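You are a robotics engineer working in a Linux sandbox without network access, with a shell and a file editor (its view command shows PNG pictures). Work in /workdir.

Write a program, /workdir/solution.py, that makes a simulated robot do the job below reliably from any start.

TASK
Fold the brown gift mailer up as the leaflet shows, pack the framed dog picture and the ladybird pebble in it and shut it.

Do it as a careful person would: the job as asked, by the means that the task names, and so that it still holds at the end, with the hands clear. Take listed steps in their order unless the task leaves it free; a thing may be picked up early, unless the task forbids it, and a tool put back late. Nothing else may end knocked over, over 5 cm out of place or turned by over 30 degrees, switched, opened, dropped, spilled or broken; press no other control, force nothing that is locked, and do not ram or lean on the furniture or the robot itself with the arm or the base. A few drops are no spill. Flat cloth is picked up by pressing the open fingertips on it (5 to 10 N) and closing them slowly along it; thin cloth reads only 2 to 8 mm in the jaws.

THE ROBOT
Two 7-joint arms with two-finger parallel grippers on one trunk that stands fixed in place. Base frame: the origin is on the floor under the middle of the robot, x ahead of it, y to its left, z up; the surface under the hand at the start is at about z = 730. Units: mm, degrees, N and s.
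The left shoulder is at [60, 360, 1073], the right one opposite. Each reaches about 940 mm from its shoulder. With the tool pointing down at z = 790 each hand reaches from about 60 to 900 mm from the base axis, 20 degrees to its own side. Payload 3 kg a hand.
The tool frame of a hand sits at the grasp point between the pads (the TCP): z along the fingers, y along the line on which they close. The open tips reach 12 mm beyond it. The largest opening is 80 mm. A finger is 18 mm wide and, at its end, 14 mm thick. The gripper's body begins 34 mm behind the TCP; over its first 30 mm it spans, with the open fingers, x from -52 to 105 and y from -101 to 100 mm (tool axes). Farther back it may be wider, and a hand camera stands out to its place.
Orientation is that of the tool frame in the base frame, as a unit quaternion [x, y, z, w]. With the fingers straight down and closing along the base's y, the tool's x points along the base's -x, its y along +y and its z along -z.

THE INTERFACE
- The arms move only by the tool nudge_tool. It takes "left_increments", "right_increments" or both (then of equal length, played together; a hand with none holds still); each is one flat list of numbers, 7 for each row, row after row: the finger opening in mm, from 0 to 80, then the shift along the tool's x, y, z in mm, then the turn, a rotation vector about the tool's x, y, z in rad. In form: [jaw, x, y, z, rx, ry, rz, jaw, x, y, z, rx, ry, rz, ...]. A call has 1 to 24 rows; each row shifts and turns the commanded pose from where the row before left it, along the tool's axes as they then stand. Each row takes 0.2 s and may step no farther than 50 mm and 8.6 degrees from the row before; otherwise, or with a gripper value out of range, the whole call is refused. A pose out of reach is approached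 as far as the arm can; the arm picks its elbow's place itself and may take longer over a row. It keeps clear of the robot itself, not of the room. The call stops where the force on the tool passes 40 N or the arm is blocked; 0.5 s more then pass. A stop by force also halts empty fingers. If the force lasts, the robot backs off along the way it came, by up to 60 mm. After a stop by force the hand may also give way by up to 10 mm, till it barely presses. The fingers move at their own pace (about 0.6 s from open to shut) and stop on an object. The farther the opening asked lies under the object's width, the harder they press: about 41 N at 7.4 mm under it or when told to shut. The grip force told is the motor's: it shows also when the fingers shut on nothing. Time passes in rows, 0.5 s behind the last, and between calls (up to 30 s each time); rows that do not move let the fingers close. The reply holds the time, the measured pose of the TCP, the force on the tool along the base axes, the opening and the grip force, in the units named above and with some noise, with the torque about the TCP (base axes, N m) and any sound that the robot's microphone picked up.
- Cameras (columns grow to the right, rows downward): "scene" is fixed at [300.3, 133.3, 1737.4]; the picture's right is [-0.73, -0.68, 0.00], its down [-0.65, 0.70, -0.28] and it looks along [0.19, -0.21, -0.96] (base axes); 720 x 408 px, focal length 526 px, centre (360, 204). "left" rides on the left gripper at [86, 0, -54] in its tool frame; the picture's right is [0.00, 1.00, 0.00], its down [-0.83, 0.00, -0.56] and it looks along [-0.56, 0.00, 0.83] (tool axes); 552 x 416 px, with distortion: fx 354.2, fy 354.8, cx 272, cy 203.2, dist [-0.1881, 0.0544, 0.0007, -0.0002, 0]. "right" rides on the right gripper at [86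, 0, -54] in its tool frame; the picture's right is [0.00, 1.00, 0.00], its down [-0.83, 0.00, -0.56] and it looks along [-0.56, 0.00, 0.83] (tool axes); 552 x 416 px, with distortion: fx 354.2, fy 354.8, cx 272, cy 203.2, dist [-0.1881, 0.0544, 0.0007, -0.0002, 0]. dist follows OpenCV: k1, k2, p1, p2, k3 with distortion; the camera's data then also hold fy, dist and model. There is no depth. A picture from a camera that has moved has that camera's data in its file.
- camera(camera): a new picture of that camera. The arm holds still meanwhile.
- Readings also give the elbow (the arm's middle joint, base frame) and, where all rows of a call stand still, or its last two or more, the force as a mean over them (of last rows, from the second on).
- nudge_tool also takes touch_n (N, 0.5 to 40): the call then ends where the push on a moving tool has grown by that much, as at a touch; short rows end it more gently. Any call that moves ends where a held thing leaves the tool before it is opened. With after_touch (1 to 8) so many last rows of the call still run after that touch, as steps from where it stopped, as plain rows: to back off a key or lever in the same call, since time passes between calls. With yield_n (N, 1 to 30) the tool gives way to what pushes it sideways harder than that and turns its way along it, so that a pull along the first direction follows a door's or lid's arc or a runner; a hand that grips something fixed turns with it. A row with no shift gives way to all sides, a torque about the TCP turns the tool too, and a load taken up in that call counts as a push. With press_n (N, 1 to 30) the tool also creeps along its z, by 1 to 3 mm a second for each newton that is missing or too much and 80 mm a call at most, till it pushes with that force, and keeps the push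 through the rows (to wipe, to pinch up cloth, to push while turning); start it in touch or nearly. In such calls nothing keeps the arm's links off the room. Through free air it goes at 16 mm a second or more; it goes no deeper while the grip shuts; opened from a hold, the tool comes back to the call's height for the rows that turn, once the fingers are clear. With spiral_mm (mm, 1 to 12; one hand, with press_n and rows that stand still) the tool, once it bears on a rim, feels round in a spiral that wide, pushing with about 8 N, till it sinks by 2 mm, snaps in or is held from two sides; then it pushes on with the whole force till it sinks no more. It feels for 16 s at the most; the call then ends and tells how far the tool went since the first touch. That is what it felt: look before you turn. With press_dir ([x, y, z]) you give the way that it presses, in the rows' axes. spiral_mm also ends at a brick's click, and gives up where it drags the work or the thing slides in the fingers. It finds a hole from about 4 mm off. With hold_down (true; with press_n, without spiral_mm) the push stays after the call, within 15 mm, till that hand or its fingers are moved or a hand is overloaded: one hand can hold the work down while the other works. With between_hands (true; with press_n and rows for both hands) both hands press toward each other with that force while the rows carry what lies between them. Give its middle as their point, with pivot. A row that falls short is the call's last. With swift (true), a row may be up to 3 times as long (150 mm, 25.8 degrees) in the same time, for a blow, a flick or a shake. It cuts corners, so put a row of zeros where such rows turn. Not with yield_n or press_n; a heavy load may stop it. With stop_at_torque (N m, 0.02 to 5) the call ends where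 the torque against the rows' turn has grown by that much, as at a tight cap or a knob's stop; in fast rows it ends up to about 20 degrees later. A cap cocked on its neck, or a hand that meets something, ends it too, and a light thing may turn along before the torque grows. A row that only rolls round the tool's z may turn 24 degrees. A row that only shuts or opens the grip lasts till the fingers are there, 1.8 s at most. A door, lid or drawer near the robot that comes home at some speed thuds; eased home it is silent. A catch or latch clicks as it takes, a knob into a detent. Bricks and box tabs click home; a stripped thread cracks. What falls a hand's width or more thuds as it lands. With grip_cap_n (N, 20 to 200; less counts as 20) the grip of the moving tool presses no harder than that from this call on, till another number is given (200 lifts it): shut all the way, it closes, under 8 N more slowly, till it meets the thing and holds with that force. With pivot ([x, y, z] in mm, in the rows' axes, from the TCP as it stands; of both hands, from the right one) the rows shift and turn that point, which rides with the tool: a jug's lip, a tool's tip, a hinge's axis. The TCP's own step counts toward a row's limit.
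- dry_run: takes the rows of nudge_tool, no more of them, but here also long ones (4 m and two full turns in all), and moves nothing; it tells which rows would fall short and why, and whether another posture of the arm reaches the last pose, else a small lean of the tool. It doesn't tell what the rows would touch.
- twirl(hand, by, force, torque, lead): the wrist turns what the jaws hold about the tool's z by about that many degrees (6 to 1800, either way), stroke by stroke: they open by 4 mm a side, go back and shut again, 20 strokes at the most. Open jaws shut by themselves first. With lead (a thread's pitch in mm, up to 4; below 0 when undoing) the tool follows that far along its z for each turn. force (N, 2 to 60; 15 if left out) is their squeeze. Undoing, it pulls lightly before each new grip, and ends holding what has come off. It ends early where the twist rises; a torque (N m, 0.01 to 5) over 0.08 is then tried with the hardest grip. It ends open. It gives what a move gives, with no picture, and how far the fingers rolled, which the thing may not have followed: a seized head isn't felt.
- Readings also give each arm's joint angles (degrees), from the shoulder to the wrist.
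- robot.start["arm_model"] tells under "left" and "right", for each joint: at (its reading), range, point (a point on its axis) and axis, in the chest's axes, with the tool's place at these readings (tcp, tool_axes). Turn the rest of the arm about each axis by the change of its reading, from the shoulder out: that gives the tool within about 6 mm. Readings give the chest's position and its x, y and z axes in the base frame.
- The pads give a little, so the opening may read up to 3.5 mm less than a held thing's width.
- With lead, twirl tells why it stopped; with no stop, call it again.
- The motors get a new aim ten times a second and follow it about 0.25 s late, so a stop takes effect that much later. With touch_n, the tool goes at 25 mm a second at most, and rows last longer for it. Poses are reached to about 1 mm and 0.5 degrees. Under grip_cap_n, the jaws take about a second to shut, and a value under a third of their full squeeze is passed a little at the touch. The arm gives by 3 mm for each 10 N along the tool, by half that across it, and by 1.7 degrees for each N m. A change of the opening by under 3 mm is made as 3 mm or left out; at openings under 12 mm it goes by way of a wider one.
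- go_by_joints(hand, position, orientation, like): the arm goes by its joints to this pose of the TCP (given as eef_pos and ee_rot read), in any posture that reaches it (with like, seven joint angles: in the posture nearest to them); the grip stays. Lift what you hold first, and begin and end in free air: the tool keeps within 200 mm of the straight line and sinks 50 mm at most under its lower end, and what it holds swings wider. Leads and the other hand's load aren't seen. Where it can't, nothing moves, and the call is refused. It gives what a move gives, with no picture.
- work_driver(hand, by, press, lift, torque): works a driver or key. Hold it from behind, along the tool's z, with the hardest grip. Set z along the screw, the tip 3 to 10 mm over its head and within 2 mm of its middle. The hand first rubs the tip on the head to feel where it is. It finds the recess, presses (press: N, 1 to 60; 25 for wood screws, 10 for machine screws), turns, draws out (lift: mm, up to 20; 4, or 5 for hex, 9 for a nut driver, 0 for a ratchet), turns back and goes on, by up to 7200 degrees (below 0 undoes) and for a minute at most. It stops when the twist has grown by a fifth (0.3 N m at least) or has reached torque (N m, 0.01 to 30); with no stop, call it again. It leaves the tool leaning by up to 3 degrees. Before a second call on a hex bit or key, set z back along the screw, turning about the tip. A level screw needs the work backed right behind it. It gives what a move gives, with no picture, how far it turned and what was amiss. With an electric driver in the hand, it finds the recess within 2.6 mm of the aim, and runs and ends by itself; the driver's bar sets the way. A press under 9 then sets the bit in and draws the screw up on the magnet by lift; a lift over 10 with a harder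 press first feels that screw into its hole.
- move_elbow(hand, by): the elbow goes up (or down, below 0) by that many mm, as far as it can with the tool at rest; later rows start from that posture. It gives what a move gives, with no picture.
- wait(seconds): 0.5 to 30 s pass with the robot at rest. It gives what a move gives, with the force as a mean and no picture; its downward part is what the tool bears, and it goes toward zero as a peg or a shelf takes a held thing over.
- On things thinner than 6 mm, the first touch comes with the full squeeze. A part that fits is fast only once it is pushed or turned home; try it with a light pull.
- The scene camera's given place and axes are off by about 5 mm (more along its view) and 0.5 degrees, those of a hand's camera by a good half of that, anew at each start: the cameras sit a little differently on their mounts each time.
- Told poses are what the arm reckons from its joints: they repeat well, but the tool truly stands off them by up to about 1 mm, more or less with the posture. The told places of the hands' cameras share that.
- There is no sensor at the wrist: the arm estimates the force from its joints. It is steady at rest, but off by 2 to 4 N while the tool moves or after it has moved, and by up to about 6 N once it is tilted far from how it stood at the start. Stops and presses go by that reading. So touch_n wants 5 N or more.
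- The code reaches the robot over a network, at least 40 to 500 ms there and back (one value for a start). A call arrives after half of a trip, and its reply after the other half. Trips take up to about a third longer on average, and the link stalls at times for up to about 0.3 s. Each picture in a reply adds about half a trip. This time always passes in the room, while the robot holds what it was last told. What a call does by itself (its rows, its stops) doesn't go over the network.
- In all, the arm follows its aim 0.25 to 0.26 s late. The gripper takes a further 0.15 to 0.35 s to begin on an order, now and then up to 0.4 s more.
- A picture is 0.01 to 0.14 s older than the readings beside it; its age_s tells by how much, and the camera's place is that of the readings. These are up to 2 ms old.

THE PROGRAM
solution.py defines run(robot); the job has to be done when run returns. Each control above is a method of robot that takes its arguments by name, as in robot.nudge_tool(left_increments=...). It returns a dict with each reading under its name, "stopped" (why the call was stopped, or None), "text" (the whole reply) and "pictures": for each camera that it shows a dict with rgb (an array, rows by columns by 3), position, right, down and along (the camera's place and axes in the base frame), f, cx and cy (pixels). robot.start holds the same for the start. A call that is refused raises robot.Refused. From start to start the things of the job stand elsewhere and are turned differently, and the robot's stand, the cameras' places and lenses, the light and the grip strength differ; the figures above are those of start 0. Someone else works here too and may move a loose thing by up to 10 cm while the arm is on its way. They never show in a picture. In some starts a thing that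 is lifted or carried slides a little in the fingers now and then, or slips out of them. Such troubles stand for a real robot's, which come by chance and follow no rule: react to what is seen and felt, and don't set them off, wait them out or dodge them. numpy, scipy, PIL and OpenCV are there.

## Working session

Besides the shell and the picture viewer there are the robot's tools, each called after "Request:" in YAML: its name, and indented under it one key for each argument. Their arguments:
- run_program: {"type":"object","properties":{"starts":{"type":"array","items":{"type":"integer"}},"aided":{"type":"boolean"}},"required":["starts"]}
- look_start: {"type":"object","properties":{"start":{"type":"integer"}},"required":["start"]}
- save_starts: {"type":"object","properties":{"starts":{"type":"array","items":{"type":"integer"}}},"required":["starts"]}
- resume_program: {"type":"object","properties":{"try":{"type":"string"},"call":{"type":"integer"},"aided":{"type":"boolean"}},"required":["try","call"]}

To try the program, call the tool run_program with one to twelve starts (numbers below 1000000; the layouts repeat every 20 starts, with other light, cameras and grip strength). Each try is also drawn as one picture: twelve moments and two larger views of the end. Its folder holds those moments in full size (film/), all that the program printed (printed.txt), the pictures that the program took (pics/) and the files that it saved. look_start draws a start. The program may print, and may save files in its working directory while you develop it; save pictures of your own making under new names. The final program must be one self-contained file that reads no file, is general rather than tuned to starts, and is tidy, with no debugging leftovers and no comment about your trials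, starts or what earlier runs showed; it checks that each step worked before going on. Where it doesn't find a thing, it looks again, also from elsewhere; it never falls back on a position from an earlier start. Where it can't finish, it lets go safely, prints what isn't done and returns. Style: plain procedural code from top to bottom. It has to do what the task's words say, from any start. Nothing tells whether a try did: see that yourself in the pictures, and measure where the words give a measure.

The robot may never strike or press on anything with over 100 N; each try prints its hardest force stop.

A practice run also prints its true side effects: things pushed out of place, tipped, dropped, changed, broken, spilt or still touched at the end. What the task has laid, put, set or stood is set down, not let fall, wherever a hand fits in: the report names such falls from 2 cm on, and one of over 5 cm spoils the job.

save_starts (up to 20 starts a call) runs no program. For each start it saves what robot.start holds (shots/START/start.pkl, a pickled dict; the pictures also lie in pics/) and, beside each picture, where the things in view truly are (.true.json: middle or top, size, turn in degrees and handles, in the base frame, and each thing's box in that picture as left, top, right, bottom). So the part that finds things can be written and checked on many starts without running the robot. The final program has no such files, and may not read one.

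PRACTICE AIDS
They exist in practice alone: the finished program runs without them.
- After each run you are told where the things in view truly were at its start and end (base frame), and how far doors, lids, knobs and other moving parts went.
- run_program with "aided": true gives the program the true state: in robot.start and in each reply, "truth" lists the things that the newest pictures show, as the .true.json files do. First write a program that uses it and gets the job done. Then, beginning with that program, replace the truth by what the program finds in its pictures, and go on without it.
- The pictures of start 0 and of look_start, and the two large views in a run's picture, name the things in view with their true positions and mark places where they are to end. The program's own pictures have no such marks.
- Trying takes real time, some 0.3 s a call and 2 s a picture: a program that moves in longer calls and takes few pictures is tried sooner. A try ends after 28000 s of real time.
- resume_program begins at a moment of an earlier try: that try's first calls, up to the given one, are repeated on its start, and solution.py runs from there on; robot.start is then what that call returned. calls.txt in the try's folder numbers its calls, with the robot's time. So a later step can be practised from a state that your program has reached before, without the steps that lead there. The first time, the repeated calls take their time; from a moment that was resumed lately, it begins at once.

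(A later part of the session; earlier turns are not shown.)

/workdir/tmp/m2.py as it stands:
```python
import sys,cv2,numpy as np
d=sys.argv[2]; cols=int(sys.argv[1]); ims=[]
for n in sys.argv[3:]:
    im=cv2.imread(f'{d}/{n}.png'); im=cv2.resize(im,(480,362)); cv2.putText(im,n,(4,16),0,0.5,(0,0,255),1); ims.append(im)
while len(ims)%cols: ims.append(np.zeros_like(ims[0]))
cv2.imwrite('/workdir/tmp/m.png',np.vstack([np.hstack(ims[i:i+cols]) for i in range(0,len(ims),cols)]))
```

```bash
cd /workdir/dev; cat f_pack.py g_run.py c_look.py
```

```text
# ---------------------------------------------------------------- packing

def upright(u, v, w, jaw, pace=45):
    """Waypoint with the fingers straight down and the camera facing the lid."""
    return tip((u, v, w), -W, -V, jaw, pace)


def look_into_box(s, name):
    go({s: [upright(0, 5, 200, 80)]})
    view = photo(s)
    for other in THINGS:
        seen = find_thing([view], other, 3)
        if other == name or seen is not None:
            S['things'][other] = seen
    go({s: [upright(s * 70, -15, 270, 80)]})
    retire(s)


def lies_within(name, side, front, back):
    if S['things'][name] is None:
        return False
    origin, frame = box_frame(S['things'][name])
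    points = np.array([to_box(origin + frame @ point) for point in (CORNERS if name == 'picture' else BALL * (26, 20, 0))])
    return np.abs(points[:, 0]).max() < side and points[:, 1].min() > -front and points[:, 1].max() < back


def packed(name):
    """Whether a thing was last seen in the box, clear of where the tuck flap and the wings go."""
    return lies_within(name, 71, 46, 56)


def lower_into_box(s, name):
    """Carry a held thing in from the front, clear of the lid, and lower it till the palm is at the walls' height."""
    u, w = THINGS[name]['u'], THINGS[name]['w']
    out = max(0, 240 - s * tip_place(s)[0])
    go({s: [shifted(s, (s * out, 0, 12), 20), upright(s * 240, -35, 45, 0, 25), upright(s * 165, -35, 85, 0, 25)]}, carrying=True)
    locate([-s])
    go({s: [upright(u, -35, 85, 0, 25)]}, carrying=True)
    confirm(-s)
    slide = slide_in_hand(s, name)
    require(-10 < slide < 20, 'the %s has slid too far in the fingers' % name)
    go({s: [upright(u, -13 - slide, 85, 0, 12), upright(u, -13 - slide, 76, 0, 9)]}, carrying=True)
    feel(s, [upright(u, -12 - slide, 40, 0, 5), upright(u, -10 - slide, w, 0, 3)])
    require(tip_place(s)[2] < 32, 'the %s does not go down into the box' % name)


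def draw_inward(s, name):
    """Press the shut fingers on a thing in the box and draw it toward its place."""
    u, v, _ = to_box(np.r_[S['things'][name][:2], TABLE])
    spot = np.clip(u, -44, 44), np.clip(v, -32, -12)
    by = np.clip(THINGS[name]['u'] - u, -20, 20), min(THINGS[name]['offset'] - 10 - v, -4 - spot[1]), 0
    go({s: [upright(s * 200, -35, 130, 0), upright(spot[0], -35, 100, 0), upright(*spot, 40, 0, 12)]})
    feel(s, [upright(*spot, 15, 0, 2)])
    go({s: [shifted(s, by, 3), shifted(s, by + 10 * W, 5), upright(spot[0] + by[0], -20, 85, 0, 15), upright(0, -25, 180, 80)]})
    look_into_box(s, name)


def fetch(name):
    """Pick a thing up from the table; where it lies too near the box for the palm, the box is drawn away for that."""
    s = carrier(name)
    u, v, _ = to_box(np.r_[S['things'][name][:2], TABLE])
    if np.hypot(u, v) < 215:
        place_mailer(S['things'][name][1] + s * 235)
        set_aside(name)
        locate()
    place_mailer(slack=3)
    return pick(name)


def pack(name):
    width, u = THINGS[name]['width'], THINGS[name]['u']
    locate()
    if S['things'][name] is None or lies_within(name, 100, 70, 70):
        go({1: [upright(200, -20, 230, 80)]})
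        look_into_box(1, name)
    if lies_within(name, 85, 58, 62):
        if not packed(name):
            draw_inward(1, name)
        return require(packed(name), 'the %s lies too near a wall' % name)
    s, place = fetch(name)
    try:
        lower_into_box(s, name)
    except Trouble:
        if holds(s, name):
            height = 85 if abs(tip_place(s)[0]) < 200 else 45
            go({s: [shifted(s, (0, 0, height - tip_place(s)[2]), 10), upright(s * 240, -35, height, 0, 25)]}, carrying=True)
            put_down(s, name, place)
        raise
    S['lifted'].clear()
    go({s: [shifted(s, -2.5 * np.sign(u) * U, jaw=width + 6)] * 5 + [upright(u, -14, 85, width + 6, 15), upright(0, -25, 180, 80)]})
    look_into_box(s, name)
    require(packed(name), 'the %s does not lie well in the box' % name)


# ---------------------------------------------------------------- shutting

def on_rim(s, w, pace=45):
    """Waypoint with both fingertips on the front wall's upper edge."""
    return tip((s * 24, -52.5, w), down(-V, 8), -V, 70, pace)


def hold_rim(s):
    ready(s, tip((s * 200, -40, 130), -W, -V, 70), 'side')
    go({s: [on_rim(s, 100), on_rim(s, 70, 15)]})
    confirm(-s)
    rest(s)
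    go({s: [on_rim(s, 62, 4), on_rim(s, 53, 2)]})
    require(3.5 < lag(s)[2] < 11, 'the fingers do not bear on the front wall')


def leave_rim(s):
    go({s: [on_rim(s, 63, 3), on_rim(s, 100, 20), tip((s * 230, -50, 130), -W, -V, 70)]})


def by_tuck(s, fold, jaw=0, pace=6, aside=0):
    """Waypoint with the jaws astride the side of the tuck flap, which is folded forward from the upright lid."""
    along = mix(W, -V, fold)
    z = -mix(s * U, along, 11)
    return tip(50.5 * V + 159.5 * W + 31 * along + s * (48 + aside) * U, z, along, jaw, pace)


def fold_tuck(s=1):
    locate(scans={'tuck': range(0, 91, 6)})
    start = S['folds']['tuck']
    if start > 45:
        return
    place_mailer(slack=3)
    hold_rim(-s)
    ready(s, by_tuck(s, 2, 60, 45, 170), 'level')
    go({s: [by_tuck(s, start, 60, 45, 90), by_tuck(s, start, 60, 45, 45)]})
    rest(s)
    go({s: [by_tuck(s, start, 60, 15), by_tuck(s, start)]})
    go({s: [shifted(s)]})
    require(holds_card(s), 'the tuck flap is not between the fingers')
    go({s: [by_tuck(s, fold) for fold in np.linspace(start, 110, 19)]})
    pause(4)
    go({s: [by_tuck(s, fold) for fold in range(104, 61, -6)] + [by_tuck(s, 62, 40)] * 4
        + [by_tuck(s, 62, 40, 15, 45), by_tuck(s, 30, 60, 45, 110), by_tuck(s, 2, 60, 45, 170)]})
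    leave_rim(-s)
    check_fold('tuck', 60, 45)


def by_wing(s, fold, jaw=60, pace=14):
    """Waypoint at which the front finger of a level hand pushes a wing round its crease."""
    return sweep(s * 72 * U + 51.5 * V + 108 * W, s * U, -V, 38, [fold], -s * U, W, jaw, -V, pace)[0]


def astride_wing(s, jaw, pace=5):
    """Waypoint with the jaws round the lid and its folded wing."""
    return tip((s * 35, 53 - jaw / 2, 108), -s * U, W, jaw, pace)


def fold_wing(s):
    locate()
    hold_rim(-s)
    first = by_wing(s, -20)
    ready(s, above(first, (s * 110, 0, 80)), 'level')
    go({s: [above(first, (s * 70, 0, 30)), above(first, (s * 30, 0, 0), 25)]})
    rest(s)
    go({s: [by_wing(s, fold) for fold in range(-20, 141, 10)]})
    go({s: [by_wing(s, 140, jaw) for jaw in (52, 44, 36, 30, 30)] + [astride_wing(s, jaw) for jaw in (26, 22, 18, 14, 14)]})
    pause(3)
    go({s: [astride_wing(s, jaw) for jaw in (18, 22, 22, 22)] + [above(astride_wing(s, 22), (s * 55, 0, 0), 8),
                                                                above(astride_wing(s, 22), (s * 170, 0, 60))]})
    leave_rim(-s)
    check_fold(HAND[s] + ' wing', 95, 75)


def behind_box(s, gap, w=42, u=0, pace=45):
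    """Waypoint with both fingertips behind the back wall, the wrist leaning back and to its own side."""
    z = -mix(mix(W, s * U, 28), V, 40)
    return tip((s * u, 53.5 + gap, w), z, V, 56, pace, (-9, 0))


def on_lid(s, point, pace=8, lean=0):
    """Waypoint with the shut fingers' rear corner at a point, turned so that the palm reaches over the lid and leaning onto it."""
    return tip(np.asarray(point) - s * 22 * U, down(s * U, lean), mix(-V, s * U, 30), 0, pace, (-8, -s * 12))


def shut_lid(s=-1):
    """Draw the lid down by the tuck flap, guide that inside the front wall and press the lid home, against the other hand."""
    locate(scans={'lid': range(0, 91, 6), 'tuck': range(40, 101, 6)})
    for side in HAND:
        if S['folds'][HAND[side] + ' wing'] < 92 and S['folds']['lid'] < 20:
            fold_wing(side)
    start = S['folds']['lid']
    way = []
    for lid, tuck, reach in ((3, min(S['folds']['tuck'], 80), 32), (8, 88, 32), (20, 98, 32), (32, 101, 32), (42, 102, 33),
                             (50, 106, 36), (56, 111, 40), (61, 110, 40), (64, 107, 40)):
        lid = max(lid, min(start, 50))
        point = 52.5 * V + 60.5 * W + 99.5 * mix(W, -V, lid) + reach * mix(W, -V, lid + tuck) + 1.5 * mix(W, -V, lid + tuck - 90)
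        way.append(on_lid(s, point, np.interp(lid, [56, 61], [8, 3]), np.interp(lid, [44, 56], [0, 8])))
    ready(s, tip((s * 150, -60, 240), -W, mix(-V, s * U, 30), 0), 'side')
    go({s: [tip((s * 10, -60, 215), -W, mix(-V, s * U, 30), 0), above(way[0], 35 * W), above(way[0], 8 * W, 15)]})
    confirm(-s)
    ready(-s, behind_box(-s, 25, 150, 220), 'behind')
    rest(s)
    go({s: way[:3]})
    go({-s: [behind_box(-s, 25, 70, 80), behind_box(-s, 20)]})
    rest(-s)
    go({-s: [behind_box(-s, 0, pace=5)]})
    go({s: way[3:] + [on_lid(s, (0, -57, 64.5), 4, 8), on_lid(s, (0, -58, 52), 4, 8), on_lid(s, (0, -65, 22), 5), on_lid(s, (0, -65, 13), 2)]})
    pause(3)
    go({s: [on_lid(s, (0, -67, 25), 3), on_lid(s, (0, -75, 110), 20), tip((s * 200, -40, 160), -W, -V, 80)]})
    go({-s: [behind_box(-s, 20, pace=8), behind_box(-s, 25, 130, 60), behind_box(-s, 25, 150, 200)]})
    S['folds'].update(lid=90.0, tuck=90.0)
    locate(scans={'lid': range(0, 91, 3), 'tuck': range(40, 101, 6)})
    require(S['folds']['lid'] > 84 and S['folds']['tuck'] > 75, 'the lid is not shut')


# ---------------------------------------------------------------- the job

def let_go():
    """Set down what is lifted, open the fingers and back away."""
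    for s, z in S['lifted'].items():
        drop = pose(s)[0][2] - z
        if opening(s) > 1.2 and drop > 2:
            try:
                feel(s, [shifted(s, -drop * W, 5)])
            except Trouble:
                pass
    S['lifted'].clear()
    for s in HAND:
        p, R = pose(s)
        if p[2] < TABLE + 260:
            rest(s)
            jaw = min(80, max(opening(s) + 10, 30))
            for waypoints in ([(p + W, R, jaw, 45)] * 4 + [(p - 60 * R[:, 2], R, jaw, 12)], [(p - 60 * R[:, 2] + 70 * W, R, jaw, 20)]):
                try:
                    go({s: waypoints})
                except Trouble:
                    pass


def steps():
    return [('find the mailer', survey),
            *[('move the %s aside' % name, set_aside, name) for name in THINGS],
            ('fold the front wall', fold_front),
            ('raise the back wall', raise_back),
            ('crease the back wall', crease_back),
            *[('fold the %s ears' % HAND[s], fold_ears, s) for s in (1, -1)],
            *[('lock the %s side' % HAND[s], fold_side, s) for s in (-1, 1)],
            *[('pack the %s' % name, pack, name) for name in THINGS],
            ('fold the tuck flap', fold_tuck),
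            *[('fold the %s wing' % HAND[s], fold_wing, s) for s in (1, -1)],
            ('shut the lid', shut_lid)]


def run(robot):
    begin(robot)
    left = steps()
    tries = 0
    while left and tries < 5:
        what, step, *arguments = left[0]
        try:
            step(*arguments)
            left, tries = left[1:], 0
        except (Trouble, robot.Refused) as trouble:
            print('Could not %s: %s' % (what, trouble))
            let_go()
            tries += 1
    print('Not done: ' + ', '.join(step[0] for step in left) if left else 'The mailer is folded, packed and shut.')


# ---------------------------------------------------------------- looking

def lookout(s, back=0, up=0):
    """Waypoint from which a hand's camera sees the mailer from that hand's side."""
    x, y, _ = S['box']
    return tip((s * 225, back, 320 + up), down(s * U, 8), s * U, 80, box=(np.clip(x, 440, 540), np.clip(y, -50, 50), -90))


def retire(*hands):
    """Take empty hands from free air to their lookouts."""
    for s in hands:
        p, R = pose(s)
        if np.linalg.norm(p - lookout(s)[0]) > 120 or np.trace(R.T @ lookout(s)[1]) < 2.9:
            ready(s, lookout(s), 'look')
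    go({s: [lookout(s)] for s in hands}, grip_cap_n=200)


def estimate():
    return dict(box=S['box'].copy(), folds=dict(S['folds']))


def match_mailer(views, scans):
    """Fit the mailer to the views, first where it should be and then anywhere; tells whether it was found."""
    box, folds = S['box'].copy(), dict(S['folds'])
    best, found = 0.42, estimate()
    for searches in (0, 2):
        S.update(box=box.copy(), folds=dict(folds))
        for _ in range(searches):
            search_mailer(views)
        share = fit_mailer(views)
        for name, angles in scans.items():
            angle, before = scan_fold(views, name, angles), estimate()
            if abs(angle - S['folds'][name]) > 7:
                S['folds'][name] = angle
                other = fit_mailer(views)
                if other > share + 0.005:
                    share = other
                else:
                    S.update(before)
        if share > best:
            best, found = share, estimate()
        if best > 0.6:
            break
    S.update(found)
    return best > 0.42


def locate(hands=(1, -1), scans=None):
    """Measure the mailer's place, and the creases in scans among their possible angles, with the cameras of these hands."""
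    retire(*hands)
    for back, up in ((0, 0), (90, 40), (-40, 80)):
        if up:
            go({s: [lookout(s, back, up)] for s in hands})
        views = [photo(s) for s in hands]
        if match_mailer(views, scans or {}):
            return views
    raise Trouble('the mailer is not to be seen in the shape that it should have')


def confirm(s):
    """Look with the free hand s whether the mailer still lies where the other is about to work on it."""
    before = estimate()
    retire(s)
    match_mailer([photo(s)], {})
    require(np.abs(S['box'] - before['box']).max() < 8, 'the mailer has been moved')
    S.update(before)


def check_fold(name, expected, least, hands=(1, -1), angles=range(0, 121, 6)):
    S['folds'][name] = expected
    locate(hands, {name: angles})
    require(S['folds'][name] > least, 'the %s panel stands at only %.0f degrees' % (name, S['folds'][name]))


def survey():
    """Find the flat mailer, the table's edge and the things; two turns of each hand also tell how its camera sits."""
    for x, w in ((410, 290), (500, 360), (390, 400)):
        go({s: [tip((s * 170, 0, w), -W, -V, 80, box=(x, 0, -90))] for s in HAND})
        views = [photo(s) for s in HAND]
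        go({s: [lookout(s, 30, w - 290)] for s in HAND})
        views += [photo(s) for s in HAND]
        search_mailer(views)
        if fit_mailer(views, calibrate=True) > 0.6:
            S.update(edge=table_edge(views), things={name: find_thing(views, name) for name in THINGS})
            return
    raise Trouble('the flat mailer is not to be seen')


def seek(name):
    """Look for a thing over both halves of the table."""
    for x, out, w in ((430, 280, 300), (520, 170, 300), (400, 380, 260), (560, 330, 240)):
        go({s: [shifted(s, (0, 0, max(0, w - tip_place(s)[2]))), tip((s * out, 0, w), -W, -V, 80, box=(x, 0, -90))] for s in HAND})
        S['things'][name] = find_thing([photo(s) for s in HAND], name)
        if S['things'][name] is not None:
            return retire(*HAND)
    raise Trouble('the %s is not to be seen' % name)


# ---------------------------------------------------------------- carrying the things

def on_thing(s, name, place, w, jaw, pace=45):
    """Waypoint with the jaws across a thing that lies at this place."""
    camera_side = U * np.sign(turn(W, place[2] + 90)[:, 0] @ mix(-V, s * U, 35))
    return tip(THINGS[name]['offset'] * camera_side + w * W, -W, camera_side, jaw, pace, box=place)


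def carrier(name):
    if S['things'][name] is None:
        seek(name)
    return 1 if S['things'][name][1] < 0 else -1


def holds(s, name):
    return abs(opening(s) - THINGS[name]['width']) < 5


def pick(name):
    """Grip a thing across its width and lift it a little; returns the hand that holds it and the place where it lay."""
    for _ in range(4):
        s, place = carrier(name), S['things'][name]
        go({s: [on_thing(s, name, place, 130, 80), on_thing(s, name, place, 85, 80, 25)]})
        seen = S['things'][name] = find_thing([photo(s)], name)
        if seen is not None and np.linalg.norm(seen[:2] - place[:2]) < 15:
            break
    else:
        raise Trouble('the %s is not where it was seen' % name)
    S['things'][name] = None
    go({s: [on_thing(s, name, seen, 40, 80, 20)]})
    rest(s)
    go({s: [on_thing(s, name, seen, 4.5, 80, 5)]}, touch_n=12)
    go({s: [shifted(s, jaw=0)]})
    S['lifted'][s] = pose(s)[0][2]
    go({s: [shifted(s), shifted(s, 14 * W, 7)]}, carrying=True)
    require(holds(s, name), 'the %s is not gripped squarely' % name)
    return s, seen


def put_down(s, name, place):
    """Set a held thing on the table, and see where it lies."""
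    go({s: [on_thing(s, name, place, 18, 0, 15)]}, carrying=True)
    feel(s, [on_thing(s, name, place, 4.5, 0, 3)])
    S['lifted'].clear()
    go({s: [shifted(s, jaw=80)] * 4 + [on_thing(s, name, place, 85, 80, 25)]})
    S['things'][name] = find_thing([photo(s)], name)
    retire(s)


def slide_in_hand(s, name):
    """How far toward the lid a thing has slid in a hand whose camera faces the lid; the round pebble shows that by its width."""
    require(holds(s, name), 'the %s does not sit well in the fingers' % name)
    if name == 'pebble':
        return 0
    view = photo(s)
    origin, frame = box_frame()
    due = tip_place(s) + THINGS[name]['offset'] * V - 4.5 * W
    start = np.r_[(origin + frame @ due)[:2], S['box'][2] + 90]
    window = np.float32([(40, 35), (620, 35), (620, 445), (40, 445)])
    patch = max(patches(view, name), key=cv2.contourArea, default=window)
    mismatch, place = fit_thing(view, name, patch, due[2], [start], window)
    require(mismatch < 0.3, 'the %s hangs askew in the fingers' % name)
    return (to_box(np.r_[place[:2], TABLE]) - due)[1]


def free_place(s, name):
    """A place far out on the hand's side of the table that is clear of the blank and of the other thing."""
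    origin, frame = box_frame()
    taken = np.vstack([*slabs(S['box'], S['folds']), *[origin + frame @ (u, -175, 0) for u in (-50, 50)]])[:, :2]
    taken = np.vstack([taken, *[place[:2] for other, place in S['things'].items() if other != name and place is not None]])
    places = [np.array([S['edge'] + back, -s * out, 0]) for out in (395, 430) for back in (180, 230, 130)]
    return max(places, key=lambda place: min(np.linalg.norm(taken - place[:2], axis=1).min(), 95))


def set_aside(name):
    """Move a thing out of the room that the folding needs."""
    carrier(name)
    if abs(S['things'][name][1]) > 375:
        return
    s, _ = pick(name)
    put_down(s, name, free_place(s, name))
    require(S['things'][name] is not None and abs(S['things'][name][1]) > 375, 'the %s is not where it was put' % name)
```

```bash
cd /workdir/dev; cat z_dev.py mk.sh st.py fs.py tr.sh; cat /workdir/tmp/e_last3.py; cat /workdir/tmp/cl.py; ls /workdir /workdir/tries 2>/dev/null | tail -40
```

```text
# ================================================================ development wrapper
import pickle, traceback, time as _time
np.set_printoptions(precision=1, suppress=True, linewidth=200)
LOG=[]; TRACE=open('trace.txt','w'); DEV=dict(first=0,last=99,tries=4,setup=None)
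def _truth_of(r):
    t=r.get('truth') or []
    return t.get('things',t) if isinstance(t,dict) else t
def _short(n): return n.replace('brown gift mailer ','').replace('left ','L').replace('right ','R').replace('lid wing','wing').replace('wall top','top').replace(' wall','').replace(' flap','').replace(' ','')
def _tstr(t):
    T={x['name']:x for x in t}; m=T.get('brown gift mailer')
    return ('T%s y%.1f t%d '%(np.array(m['centre']),m['yaw'],m['tilt']) if m else 'T? ')+' '.join(DEV.get('fmt','%s=%.0f')%(_short(n),x['now']) for n,x in sorted(T.items()) if 'now' in x and abs(x['now'])>2.5)+''.join(' %s%s/%.0f/%s'%(k,[int(v) for v in x['centre']],x['yaw'],x.get('tilt')) for n,x in T.items() for k in ('dog','pebble') if k in n)
def _where(): return '>'.join('%s:%d'%(f.name,f.lineno) for f in traceback.extract_stack() if f.filename.endswith('solution.py') and f.name not in ('run','_where','call','_run','<module>','go','locate_','note'))
def note(*a): print(*a,file=TRACE,flush=True)
class Spy:
    def __init__(s,r): s.r=r; s.Refused=r.Refused; s.start=r.start; s.n=0; s.truth=[]
    def __getattr__(s,k):
        def call(**kw):
            s.n+=1
            try: r=getattr(s.r,k)(**kw)
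            except s.Refused as e: note('#%d'%s.n,k,_where(),'REFUSED',str(e)[:300]); raise
            if k=='camera':
                s.truth=_truth_of(r)
                LOG.append(dict(n=s.n,cam=kw['camera'],truth=s.truth,where=_where(),**{q:pickle.loads(pickle.dumps(S[q])) for q in ('box','folds','locked','mount','things')},**{q:S['reply'][q] for q in S['reply'] if q=='time' or 'eef' in q or 'ee_rot' in q or 'opening' in q}))
                pickle.dump(LOG,open('log.pkl','wb')); note('#%d'%s.n,'cam',kw['camera'],_where(),_tstr(s.truth))
            else:
                M=box_frame()[1]; hs=[h for h in (1,-1) if HAND[h]+'_increments' in kw or kw.get('hand')==HAND[h]]; out=''
                for h in hs:
                    n=HAND[h]; p=np.array(r[n+'_eef_pos']); R=Rotation.from_quat(r[n+'_ee_rot']).as_matrix()
                    out+=' |%s tip%s F%s o%.1f g%.0f q%s'%(n[0],to_box(p+12*R[:,2]),np.round(M.T@r[n+'_ft_force']).astype(int),r[n+'_opening'],r[n+'_grasp_force'],np.round(r[n+'_joint angles']).astype(int))
                snd=[l[l.index('heard'):][:60] for l in r['text'].split('\n') if 'heard' in l]
                note('#%d'%s.n,'t%.0f'%r['time'],k[:5],_where(),re.sub(r'\s+',' ',out),'STOP '+r['stopped'][:140] if r['stopped'] else '',*snd,'||',_tstr(_truth_of(r)) if _truth_of(r) else '')
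            return r
        return call
_fit=fit_mailer
def fit_mailer(views,calibrate=False):
    q=_fit(views,calibrate)
    note('   fit %.2f'%q,S['box'],' '.join('%s=%.0f'%(_short(n),a) for n,a in S['folds'].items() if abs(a)>2.5 and n not in S['locked']),S['mount'] if calibrate else '')
    return q
_find=find_thing
def find_thing(views,name,floor=0):
    p=_find(views,name,floor); note('   thing',name,p); return p
_slide=slide_in_hand
def slide_in_hand(s,name):
    p=_slide(s,name); note('   slide',name,'%.1f'%p); return p
def run(robot):
    begin(robot); S['robot']=spy=Spy(robot)
    if DEV.get('state'): S.update(pickle.loads(bytes.fromhex(DEV['state'])))
    if DEV['setup']: DEV['setup']()
    for k,(what,step,*arguments) in enumerate(steps()):
        if not DEV['first']<=k<=DEV['last']: continue
        note('==',k,what,'from call',spy.n); pickle.dump({q:S[q] for q in S if q not in ('robot','reply','aim')},open('state%d.pkl'%k,'wb'))
        for tries in range(DEV['tries']):
            try: step(*arguments); break
            except (Trouble,robot.Refused) as e:
                msg=['TROUBLE',k,what,'call',spy.n,str(e)[:130],[f'{f.name}:{f.lineno}' for f in traceback.extract_tb(e.__traceback__)][1:-1]]
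                print(*msg); note(*msg); spy.camera(camera='scene'); let_go()
        else: print('GAVE UP'); return
    print('END t',S['reply']['time']); spy.camera(camera='scene')
#!/bin/bash
# mk.sh [extra files]: build the development solution;  mk.sh final: the final one
cd /workdir/dev; F="a_lib.py b_see.py c_look.py d_fold.py e_side.py f_pack.py g_run.py"
if [ "$1" = final ]; then cat $F > ../solution.py; else cat $F z_dev.py "$@" > ../solution.py; fi
"""st.py RUNDIR STEP [extra.py...]: build a dev solution that starts with the state saved before that step."""
import sys, pickle, glob, re, subprocess, numpy as np
run=glob.glob('/workdir/runs/%s*'%sys.argv[1])[0]; k=int(sys.argv[2])
st=pickle.load(open(f'{run}/state{k}.pkl','rb')); st.pop('heard',None)
open('/workdir/tmp/_state.py','w').write('\nDEV.update(first=%d,state=%r)\n'%(k,pickle.dumps(st,protocol=2).hex()))
subprocess.run(['./mk.sh','/workdir/tmp/_state.py',*sys.argv[3:]])
print(run.split('/')[-1],[l for l in open(run+'/trace.txt') if l.startswith('== %d '%k)], open(run+'/calls.txt').read().count('\n'))
"""fs.py RUN STEP x y yaw [extra.py...]: dev solution that starts at a step of a final-build try, with the mount from its first pictures."""
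from vt import *
import subprocess
d=glob.glob('/workdir/runs/%s*'%sys.argv[1])[0]; k=int(sys.argv[2])
reset(); S['locked']=set()
views=[lv(f) for f in sorted(f for f in glob.glob(d+'/pics/*.png') if '000_' not in f)[:4]]
search_mailer(views); print(fit_mailer(views,True),S['box'],S['mount']); S['edge']=table_edge(views)
set_box(*map(float,sys.argv[3:6])); F=S['folds']; F.update(front=80.,back=86.)
if k>7: F.update({n:92. for n in F if 'ear' in n})
for h,after in (('left',8),('right',9)):
    if k>after:
        w=dict.fromkeys([h+p for p in (' outer',' top',' inner',' front ear',' back ear')]+['front','back'],89.5); F.update(w); S['locked'].update(w)
if k>12: F['tuck']=60.
if k>13: F['right wing']=95.
if k>14: F['left wing']=95.
S['things']=dict.fromkeys(THINGS)
st={q:S[q] for q in ('box','folds','locked','mount','things','edge')}
open('/workdir/tmp/_state.py','w').write('\nDEV.update(first=%d,state=%r)\n'%(k,pickle.dumps(st,protocol=2).hex()))
subprocess.run(['./mk.sh','/workdir/tmp/_state.py',*sys.argv[6:]])
#!/bin/bash
# tr.sh RUN [first last]: compact trace
awk -v a=${2:-0} -v b=${3:-9999} '{ if ($1 ~ /^#/) { n=substr($1,2)+0 } if (n>=a && n<=b) print }' /workdir/runs/$1*/trace.txt | sed -E 's/dog\[.*//; s/; the commanded pose is now the measured one//; s/ q\[[^]]*\]//g; s/>photo:[0-9]+//; s/stopped in //; s/ nudge / /' | sed -E "${DROP:-s/zzz//}" | cut -c1-${W:-300}
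DEV.update(last=3)
import glob,sys
d=glob.glob('/workdir/runs/%s*'%sys.argv[1])[0]; a,b=map(int,sys.argv[2:4])
calls=[l.split() for l in open(f'{d}/calls.txt')]
cams=[c for c in calls if c[3]=='camera']
files=sorted(f for f in glob.glob(f'{d}/pics/*.png') if '000_' not in f)
m={c[0]:f.split('/')[-1][:-4] for c,f in zip(cams,files)}
t=0; out=[]
for c in calls:
    dt=float(c[1])-t; t=float(c[1])
    if a<=int(c[0])<=b: out.append(m.get(c[0]) and '['+m[c[0]]+']' or f'{c[0]}{c[3][0]}{dt:.1f}')
print(d[-12:],' '.join(out))
/workdir:
dev
pics
runs
shots
solution.py
start0
tmp
```

```bash
cd /workdir/dev; ls ../runs | tail -32; for r in $(ls -d ../runs/06[0-9]* ../runs/07* 2>/dev/null); do if [ -f $r/trace.txt ]; then grep -H 'lock_side' $r/trace.txt | sed -E 's/ q\[[^]]*\]//g; s/\.\.\/runs\///; s/\/trace.txt//; s/\|\|.*//; s/fold_side:[0-9]+>//' | cut -c1-200; fi; done | head -120
```

```text
065_start108
065_start111
065_start113
065_start116
065_start117
065_start118
065_start119
065_start120
066_start118
067_start201
067_start203
067_start205
067_start206
067_start207
067_start209
067_start210
067_start212
067_start214
067_start215
068_start203
068_start205
068_start207
068_start209
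068_start214
069_start206
070_start206
071_start206
072_start206
073_start206
074_start206
075_start206
076_start210
066_start118:#19 t633 nudge lock_side:1083  |r tip[73.3 -1.9 21.6] F[2 2 0] o25.7 g1 STOP stopped in row 7 (right hand): the held thing left the tool; the commanded pose is now the measured one 
066_start118:#20 t639 nudge lock_side:1083  |r tip[81.2 -1.2 25.9] F[ 3 0 -4] o10.3 g6 |l tip[-51.6 -52.7 39.9] F[-6 -1 13] o2.9 g20  
066_start118:#21 t644 nudge lock_side:1086  |r tip[80.9 1. 17.6] F[ 6 -1 22] o11.3 g6  
066_start118:#22 t649 nudge lock_side:1086  |r tip[82.2 -0.4 15.6] F[ 5 -4 18] o9.8 g4  heard: click 
066_start118:#23 t652 nudge lock_side:1090  |r tip[189.8 -10.5 149.3] F[-1 2 0] o79.7 g0  
076_start210:#7 t468 nudge setup:1449>lock_side:1083  |l tip[-71.4 -1.8 21.3] F[0 0 1] o24.6 g2 STOP stopped in row 1 (left hand): the held thing left the tool; the commanded pose is now the measured 
076_start210:#8 t475 nudge setup:1449>lock_side:1083  |r tip[ 52.2 -52. 40.2] F[ 3 -1 2] o2.9 g20 |l tip[-78.8 -1.1 25.7] F[-2 1 1] o13.9 g10  
076_start210:#9 t477 nudge setup:1449>lock_side:1083  |r tip[ 52.5 -52.1 40.7] F[ 3 -2 1] o2.9 g20 |l tip[-80.2 -0.5 26.9] F[-4 0 -2] o10.1 g3  
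076_start210:#10 t482 nudge setup:1449>lock_side:1086  |l tip[-80.1 -0.5 15.4] F[-3 -3 13] o9.6 g4  heard: click 
076_start210:#11 t485 nudge setup:1449>lock_side:1090  |l tip[-189.5 -10.2 149.7] F[-1 -1 0] o79.5 g0  
```

```bash
cd /workdir/dev; for r in $(ls -d ../runs/05[5-9]* ../runs/06[0-5]*); do if [ -f $r/trace.txt ]; then grep -H 'lock_side' $r/trace.txt | grep -v 'left the tool' | grep -E 'tip\[ ?-?[78][0-9.]+ +-?[0-9.]+ +1[0-9]\.' | sed -E 's/ q\[[^]]*\]//g; s/\.\.\/runs\///; s/\/trace.txt//; s/\|\|.*//; s/fold_side:[0-9]+>//; s/nudge lock_side//' | cut -c1-140; fi; done | head -90; cat ../runs/067_start210/printed.txt;  cat ../runs/067_start207/printed.txt; cat ../runs/067_start205/printed.txt
```

```text
Could not fold the front wall: the front panel stands at only 14 degrees
Could not lock the left side: stopped in row 19 (left hand): the force on the tool passed its limit at 40 N (the readings are from after the stop); the commanded pose is now the measured one
Could not lock the left side: the tab of the left side did not click into its slot
Could not lock the left side: the tab of the left side did not click into its slot
Could not lock the left side: stopped in row 7 (left hand): the force on the tool passed its limit at 56 N (the readings are from after the stop); the commanded pose is now the measured one
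Could not lock the left side: the tab of the left side did not click into its slot
Not done: lock the left side, lock the right side, pack the picture, pack the pebble, fold the tuck flap, fold the right wing, fold the left wing, shut the lid
Could not fold the front wall: the front panel stands at only 20 degrees
Could not lock the left side: stopped in row 1 (right hand): the force on the tool passed its limit at 40 N (the readings are from after the stop); the commanded pose is now the measured one
The mailer is folded, packed and shut.
Could not fold the front wall: the front panel stands at only 14 degrees
Could not lock the left side: stopped in row 2 (left hand): the force on the tool passed its limit at 40 N (the readings are from after the stop); the commanded pose is now the measured one
Could not lock the left side: a hand fell short
The mailer is folded, packed and shut.
```

```bash
cd /workdir/dev; for r in $(ls -d ../runs/0[56]*); do if [ -f $r/trace.txt ]; then grep -H -i 'click' $r/trace.txt | sed -E 's/ q\[[^]]*\]//g; s/\.\.\/runs\///; s/\/trace.txt//; s/\|\|.*//; s/fold_side:[0-9]+>//; s/nudge //' | cut -c1-150; fi; done | tail -70; ls ../runs/065_start108; python3 /workdir/tmp/cl.py 067_start207 215 275; python3 /workdir/tmp/cl.py 067_start205 205 300; python3 /workdir/tmp/cl.py 067_start210 215 260
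```

```text
054_start11:#191 t494 close_side:976  |r tip[ 52.9 -51.7 39.1] F[-3 0 0] o2.9 g23 |l tip[-79.8 -0. 25.9] F[ 2 -1 1] o12.5 g0 STOP stopped in row 24 (l
054_start11:#227 t592 close_side:978  |r tip[80.4 -0.1 15.7] F[ 4 -3 15] o10.4 g3  heard: click 
054_start12:#229 t541 close_side:978  |l tip[-78.6 -0.8 15.6] F[ 1 -3 16] o10.2 g0  heard: click 
054_start12:#305 t700 close_side:978  |r tip[79.4 -1. 16.4] F[-3 0 12] o9.6 g3  heard: click 
054_start13:#219 t504 close_side:978  |l tip[-79.8 -0.3 16. ] F[ 1 0 12] o9.2 g30  heard: click 
054_start13:#252 t582 close_side:978  |r tip[79.7 0.1 15.5] F[1 0 9] o9.8 g4 |l tip[-54.6 -51.1 38.4] F[-3 1 6] o2.8 g30  heard: click 
054_start2:#207 t453 close_side:978  |l tip[-80.1 -0.6 16. ] F[-2 -4 17] o9.5 g4  heard: click 
054_start2:#240 t523 close_side:976  |r tip[80.2 -0.6 25.3] F[ 1 0 -1] o9.2 g40 |l tip[-54.7 -51.1 39.5] F[-1 -1 2] o2.9 g41 STOP stopped in row 1 (ri
054_start4:#193 t497 close_side:978  |r tip[ 52.8 -52.9 38.8] F[0 3 1] o2.9 g38 |l tip[-79.7 0.2 15.6] F[-9 -2 15] o9.9 g4  heard: click 
054_start4:#225 t581 close_side:978  |r tip[80. -0.7 15.7] F[-1 -1 -2] o9.6 g3 STOP stopped in row 21 (right hand): the held thing left the tool; the 
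054_start8:#208 t491 close_side:978  |l tip[-80.4 -1. 16.2] F[-5 -4 17] o9.7 g6  heard: click 
054_start8:#242 t576 close_side:978  |r tip[79.4 -0.7 15.6] F[ 3 0 12] o9.7 g4  heard: click 
058_start100:#199 t421 close_side:1031  |l tip[-80.1 -0.5 15.3] F[-2 -6 15] o9.6 g4  heard: click 
058_start100:#232 t498 close_side:1031  |r tip[79.9 -0.5 15.8] F[ 4 -5 18] o10.4 g3  heard: click 
058_start101:#216 t540 close_side:1031  |l tip[-79.6 -0.5 15.4] F[-3 -1 15] o10.2 g3  heard: click 
058_start101:#249 t626 close_side:1031  |r tip[79.6 -0.3 15.6] F[ 4 -3 17] o10.6 g3  heard: click 
058_start103:#219 t470 close_side:1031  |l tip[-79.3 -0.3 15.6] F[-4 0 14] o9.8 g3  heard: click 
058_start103:#249 t537 close_side:1029  |r tip[78.2 -1.2 24.6] F[ 0 -1 1] o11.2 g0 STOP stopped in row 22 (right hand): the held thing left the tool; 
058_start105:#221 t529 close_side:1031  |l tip[-79.2 -0.6 16. ] F[ 2 -2 -1] o9.6 g3 STOP stopped in row 21 (left hand): the held thing left the tool; 
058_start105:#254 t611 close_side:1031  |r tip[79.6 -0.6 15.5] F[ 3 -5 14] o9.6 g3  heard: click 
058_start107:#197 t449 close_side:1031  |l tip[-79.7 -0.5 15.7] F[ 0 -1 16] o9.9 g4  heard: click 
058_start107:#238 t539 close_side:1029  |r tip[79.4 -0.9 26.1] F[1 1 1] o9.1 g36 |l tip[-54.8 -52.3 40.9] F[0 1 2] o3.0 g18 STOP stopped in row 20 (ri
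058_start109:#199 t484 close_side:1031  |l tip[-79.8 -0.8 15.8] F[-3 -4 17] o9.5 g4  heard: click 
058_start109:#239 t581 close_side:1031  |r tip[80.4 -0.6 15.4] F[ 3 -3 16] o9.5 g4 |l tip[-55.2 -52.1 39. ] F[-2 -1 8] o2.9 g21  heard: click 
058_start110:#203 t458 close_side:1031  |l tip[-79.9 -0.4 15.8] F[-2 0 16] o10.0 g4  heard: click 
058_start110:#237 t535 close_side:1031  |r tip[79.3 -0.8 15.7] F[ 1 -3 15] o9.6 g3  heard: click 
058_start114:#214 t490 close_side:1031  |l tip[-79.7 -0.9 15.8] F[-1 0 -1] o9.1 g31 STOP stopped in row 21 (left hand): the held thing left the tool; 
058_start114:#247 t569 close_side:1031  |r tip[80.2 -0.5 15.4] F[ 0 -4 17] o9.6 g2  heard: click 
058_start115:#182 t421 close_side:1031  |l tip[-79.8 -1.3 15.6] F[-4 -2 14] o10.2 g3  heard: click 
058_start115:#216 t499 close_side:1031  |r tip[79.7 -1. 15.4] F[ 4 -4 18] o10.2 g3  heard: click 
063_start105:#221 t495 close_side:1062  |r tip[ 53.4 -53.5 38.7] F[-2 1 8] o2.8 g22 |l tip[-79.5 -2. 27.4] F[ 1 -1 -2] o9.6 g4  heard: click 
063_start105:#256 t584 close_side:1064  |r tip[78.6 -0.5 15.4] F[ 4 -6 20] o9.6 g3  heard: click 
063_start106:#245 t474 close_side:1064  |l tip[-79.2 -0.2 16.5] F[-4 -1 18] o10.1 g4  heard: click 
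063_start106:TROUBLE 9 lock the right side call 284 the tab of the right side did not click into its slot ['fold_side:1083', 'close_side:1069']
063_start109:#221 t515 close_side:1064  |l tip[-78.2 -0.5 15.8] F[-1 -2 15] o9.8 g3  heard: click 
063_start109:#257 t603 close_side:1064  |r tip[79.7 -0.5 15.4] F[ 3 -2 13] o10.1 g4  heard: click 
063_start112:#249 t497 close_side:1064  |r tip[ 53.4 -52.1 39.2] F[ 0 0 12] o2.9 g21 |l tip[-79.1 -0.3 15.8] F[-1 -1 14] o10.1 g2  heard: click 
063_start112:#288 t592 close_side:1064  |r tip[80. -0.5 15.2] F[ 0 -3 12] o9.7 g3  heard: click 
064_start106:#118 t432 close_side:1078  |l tip[-80.1 -0.2 15.5] F[-3 -3 15] o9.9 g4  heard: click 
064_start106:#155 t509 close_side:1078  |r tip[79.8 -0.5 15.9] F[ 2 -4 12] o10.1 g3  heard: click 
065_start102:#230 t478 close_side:1078  |l tip[-80. -1.2 15.6] F[-4 -2 12] o10.0 g3  heard: click 
065_start102:#268 t559 close_side:1078  |r tip[79.6 -0.5 15.8] F[ 2 -6 19] o10.1 g3  heard: click 
065_start104:#215 t490 close_side:1078  |l tip[-80. -0.4 15.7] F[-5 -3 13] o9.8 g5  heard: click 
065_start104:#251 t574 close_side:1078  |r tip[79. -0.5 15.6] F[-1 0 12] o9.6 g2  heard: click 
065_start108:#223 t465 close_side:1076  |l tip[-79.2 -1.3 26.6] F[-1 0 -1] o10.1 g2  heard: click 
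065_start108:#260 t545 close_side:1076  |r tip[81.1 -1.2 26.4] F[ 5 0 -1] o9.4 g24 |l tip[-54.2 -50.3 40. ] F[0 0 7] o2.9 g24  heard: click 
065_start111:#214 t498 close_side:1078  |l tip[-80.4 -0.9 16.5] F[0 0 0] o9.4 g2 STOP stopped in row 15 (left hand): the held thing left the tool; the
065_start111:#262 t607 close_side:1078  |r tip[79.6 -0.5 15. ] F[ 4 -4 20] o10.1 g4  heard: click 
065_start113:#250 t582 close_side:1078  |l tip[-79.2 -0.4 16.1] F[-2 -4 17] o9.8 g4  heard: click 
065_start113:#286 t674 close_side:1078  |r tip[79.5 -0.7 15.7] F[-1 -5 14] o9.4 g4  heard: click 
065_start116:#243 t514 close_side:1078  |l tip[-78.4 -0.1 15.7] F[-2 -2 14] o9.8 g3  heard: click 
065_start116:#278 t587 close_side:1076  |r tip[79.8 -1.5 27. ] F[ 0 1 -1] o9.7 g2 |l tip[-53.8 -52. 38.3] F[0 3 6] o2.9 g20  heard: click 
065_start117:#220 t541 close_side:1078  |l tip[-80.6 -0.8 17. ] F[-1 -2 6] o9.7 g3 STOP stopped in row 16 (left hand): the held thing left the tool; t
065_start117:#259 t645 close_side:1078  |r tip[78.9 -0.7 15.4] F[ 4 -6 21] o11.9 g4  heard: click 
065_start118:#223 t480 close_side:1078  |l tip[-79.7 -0.6 15.4] F[-6 -1 15] o10.8 g4  heard: click 
065_start118:TROUBLE 9 lock the right side call 265 the tab of the right side did not click into its slot ['fold_side:1097', 'close_side:1083']
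065_start118:TROUBLE 9 lock the right side call 319 the tab of the right side did not click into its slot ['fold_side:1097', 'close_side:1083']
065_start119:#240 t488 close_side:1078  |l tip[-79.9 -0.7 15.6] F[-6 -2 14] o10.3 g4  heard: click 
065_start119:#277 t567 close_side:1078  |r tip[80.2 -0.1 15.6] F[ 3 -4 20] o9.9 g4  heard: click 
065_start120:#227 t450 close_side:1078  |l tip[-79.7 -0.6 15.7] F[-2 -4 16] o9.8 g4  heard: click 
065_start120:#264 t529 close_side:1078  |r tip[79. -0.2 15.4] F[ 2 -2 13] o9.6 g3  heard: click 
066_start118:#22 t649 lock_side:1086  |r tip[82.2 -0.4 15.6] F[ 5 -4 18] o9.8 g4  heard: click 
calls.txt
film
film.png
log.pkl
pics
printed.txt
solution.py
state0.pkl
state1.pkl
state10.pkl
state11.pkl
state12.pkl
state13.pkl
state14.pkl
state15.pkl
state2.pkl
state3.pkl
state4.pkl
state5.pkl
state6.pkl
state7.pkl
state8.pkl
state9.pkl
trace.txt
067_start207 215n1.3 [253_right] [254_left] 218n2.8 219n0.8 [258_left] 221n3.0 222n0.8 223n5.2 224g1.9 225n1.3 [264_right] [265_left] 228n2.3 229g1.4 230n1.2 231n0.8 [270_left] 233n3.3 234n1.4 235n0.8 [275_left] 237g2.3 238n1.8 239n1.6 240n1.3 241n2.1 242n1.2 243n3.4 244w3.6 245n2.6 246n1.9 247n5.4 248n1.9 249g3.1 250n0.7 [291_left] 252g2.6 253n2.3 254n5.9 255n5.8 256n6.5 257n2.0 258n4.8 259n4.8 260n3.3 261n4.4 262g1.4 263g3.2 264n1.3 [306_right] [307_left] 267n2.2 268g1.4 269n1.2 270n0.8 [313_right] 272n3.3 273n1.1 274n0.8 [317_right]
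067_start205 205n4.6 206g1.7 207g3.6 208n1.5 [248_right] [249_left] 211n2.9 [251_right] [252_left] 214n2.7 215g1.8 216n1.4 217n1.1 [258_left] 219n3.9 220n1.8 221n0.9 [262_left] 223g2.8 224n2.0 225n2.0 226n1.7 227n2.4 228n1.4 229n3.7 230w3.8 231n2.9 232n1.5 233n5.6 234n2.8 235g3.4 236n1.7 [278_left] 238g3.2 239n1.6 240n6.5 241n5.6 242n4.4 243n4.8 244n2.4 245n3.6 246n1.2 247n3.1 248n1.6 249n2.6 250n1.7 251g2.7 252g3.8 253n1.5 [297_right] [298_left] 256n3.2 257g1.7 258n1.5 259n1.0 [303_left] 261n3.3 262n1.4 263n1.0 [307_left] 265g5.7 266n2.4 267n4.4 268n1.7 269n2.6 270n1.7 271g4.0 272g3.8 273n1.7 [318_right] [319_left] 276n4.9 277n1.1 [322_left] 279n3.5 280n1.1 281n5.4 282g2.2 283n1.6 [329_right] [330_left] 286n2.6 287g1.6 288n1.7 289n1.1 [335_left] 291n3.3 292n1.7 293n1.1 [339_left] 295g4.2 296n2.2 297n6.8 298n3.1 299n7.2 300n2.6
067_start210 [252_left] 216g2.4 217n1.9 218n1.6 219n1.3 220n2.2 221n1.0 222n3.4 223w3.6 224n2.6 225n1.2 226n5.3 227n1.8 228g3.1 229n0.7 [269_left] 231g2.8 232n1.3 233n6.2 234n5.7 235n2.4 236n7.1 237n4.3 238n2.8 239n1.4 240n2.4 241n1.4 242g2.8 243g3.5 244n1.5 [286_right] [287_left] 247n2.9 248g1.4 249n1.3 250n0.8 [292_left] 252n3.1 253n1.1 254n0.8 [296_left] 256g3.7 257n2.0 258n6.3 259n2.3 260n6.3
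```

```bash
cd /workdir/dev; python3 /workdir/tmp/cl.py 067_start207 150 218; head -5 ../runs/067_start207/calls.txt; ls ../runs/067_start207/ ../runs/067_start207/film
```

```text
067_start207 150n0.7 [181_right] 152g3.6 153n1.0 154n3.6 155w3.5 156n2.2 157n3.6 158n3.7 159w3.5 160n2.0 161n4.2 162n3.1 163w3.6 164n3.1 165n5.0 166g3.2 167g1.5 168n2.0 [202_right] [203_left] 171n2.3 [205_right] [207_left] 174n2.3 175g1.4 176n1.2 177n0.8 [212_left] 179n2.9 180n1.2 181n0.8 [216_left] 183g3.5 184n1.0 185n3.6 186w3.6 187n2.1 188n3.6 189n3.6 190w3.6 191n2.7 192n4.7 193n3.3 194w3.6 195n2.4 196n4.4 197g1.4 198g3.3 199n1.3 [236_right] [237_left] 202n2.4 [240_right] [241_left] 205n2.3 206g1.4 207n1.2 208n0.8 [246_left] 210n3.9 211n0.8 212n3.3 213n1.4 214g2.7 215n1.3 [253_right] [254_left] 218n2.8
1 1.4 s nudge_tool
2 1.4 s camera
3 1.6 s camera
4 4.4 s nudge_tool
5 4.5 s camera
../runs/067_start207/:
calls.txt
film
film.png
pics
printed.txt
solution.py

../runs/067_start207/film:
00_0s.png
01_27s.png
02_66s.png
03_96s.png
04_153s.png
05_196s.png
06_279s.png
07_346s.png
08_485s.png
09_604s.png
10_789s.png
11_856s.png
```

```bash
cd /workdir/dev; python3 /workdir/tmp/m2.py 3 /workdir/runs/067_start207/pics 240_right 241_left 246_left 253_right 254_left 258_left
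```

```text
(no output)
```

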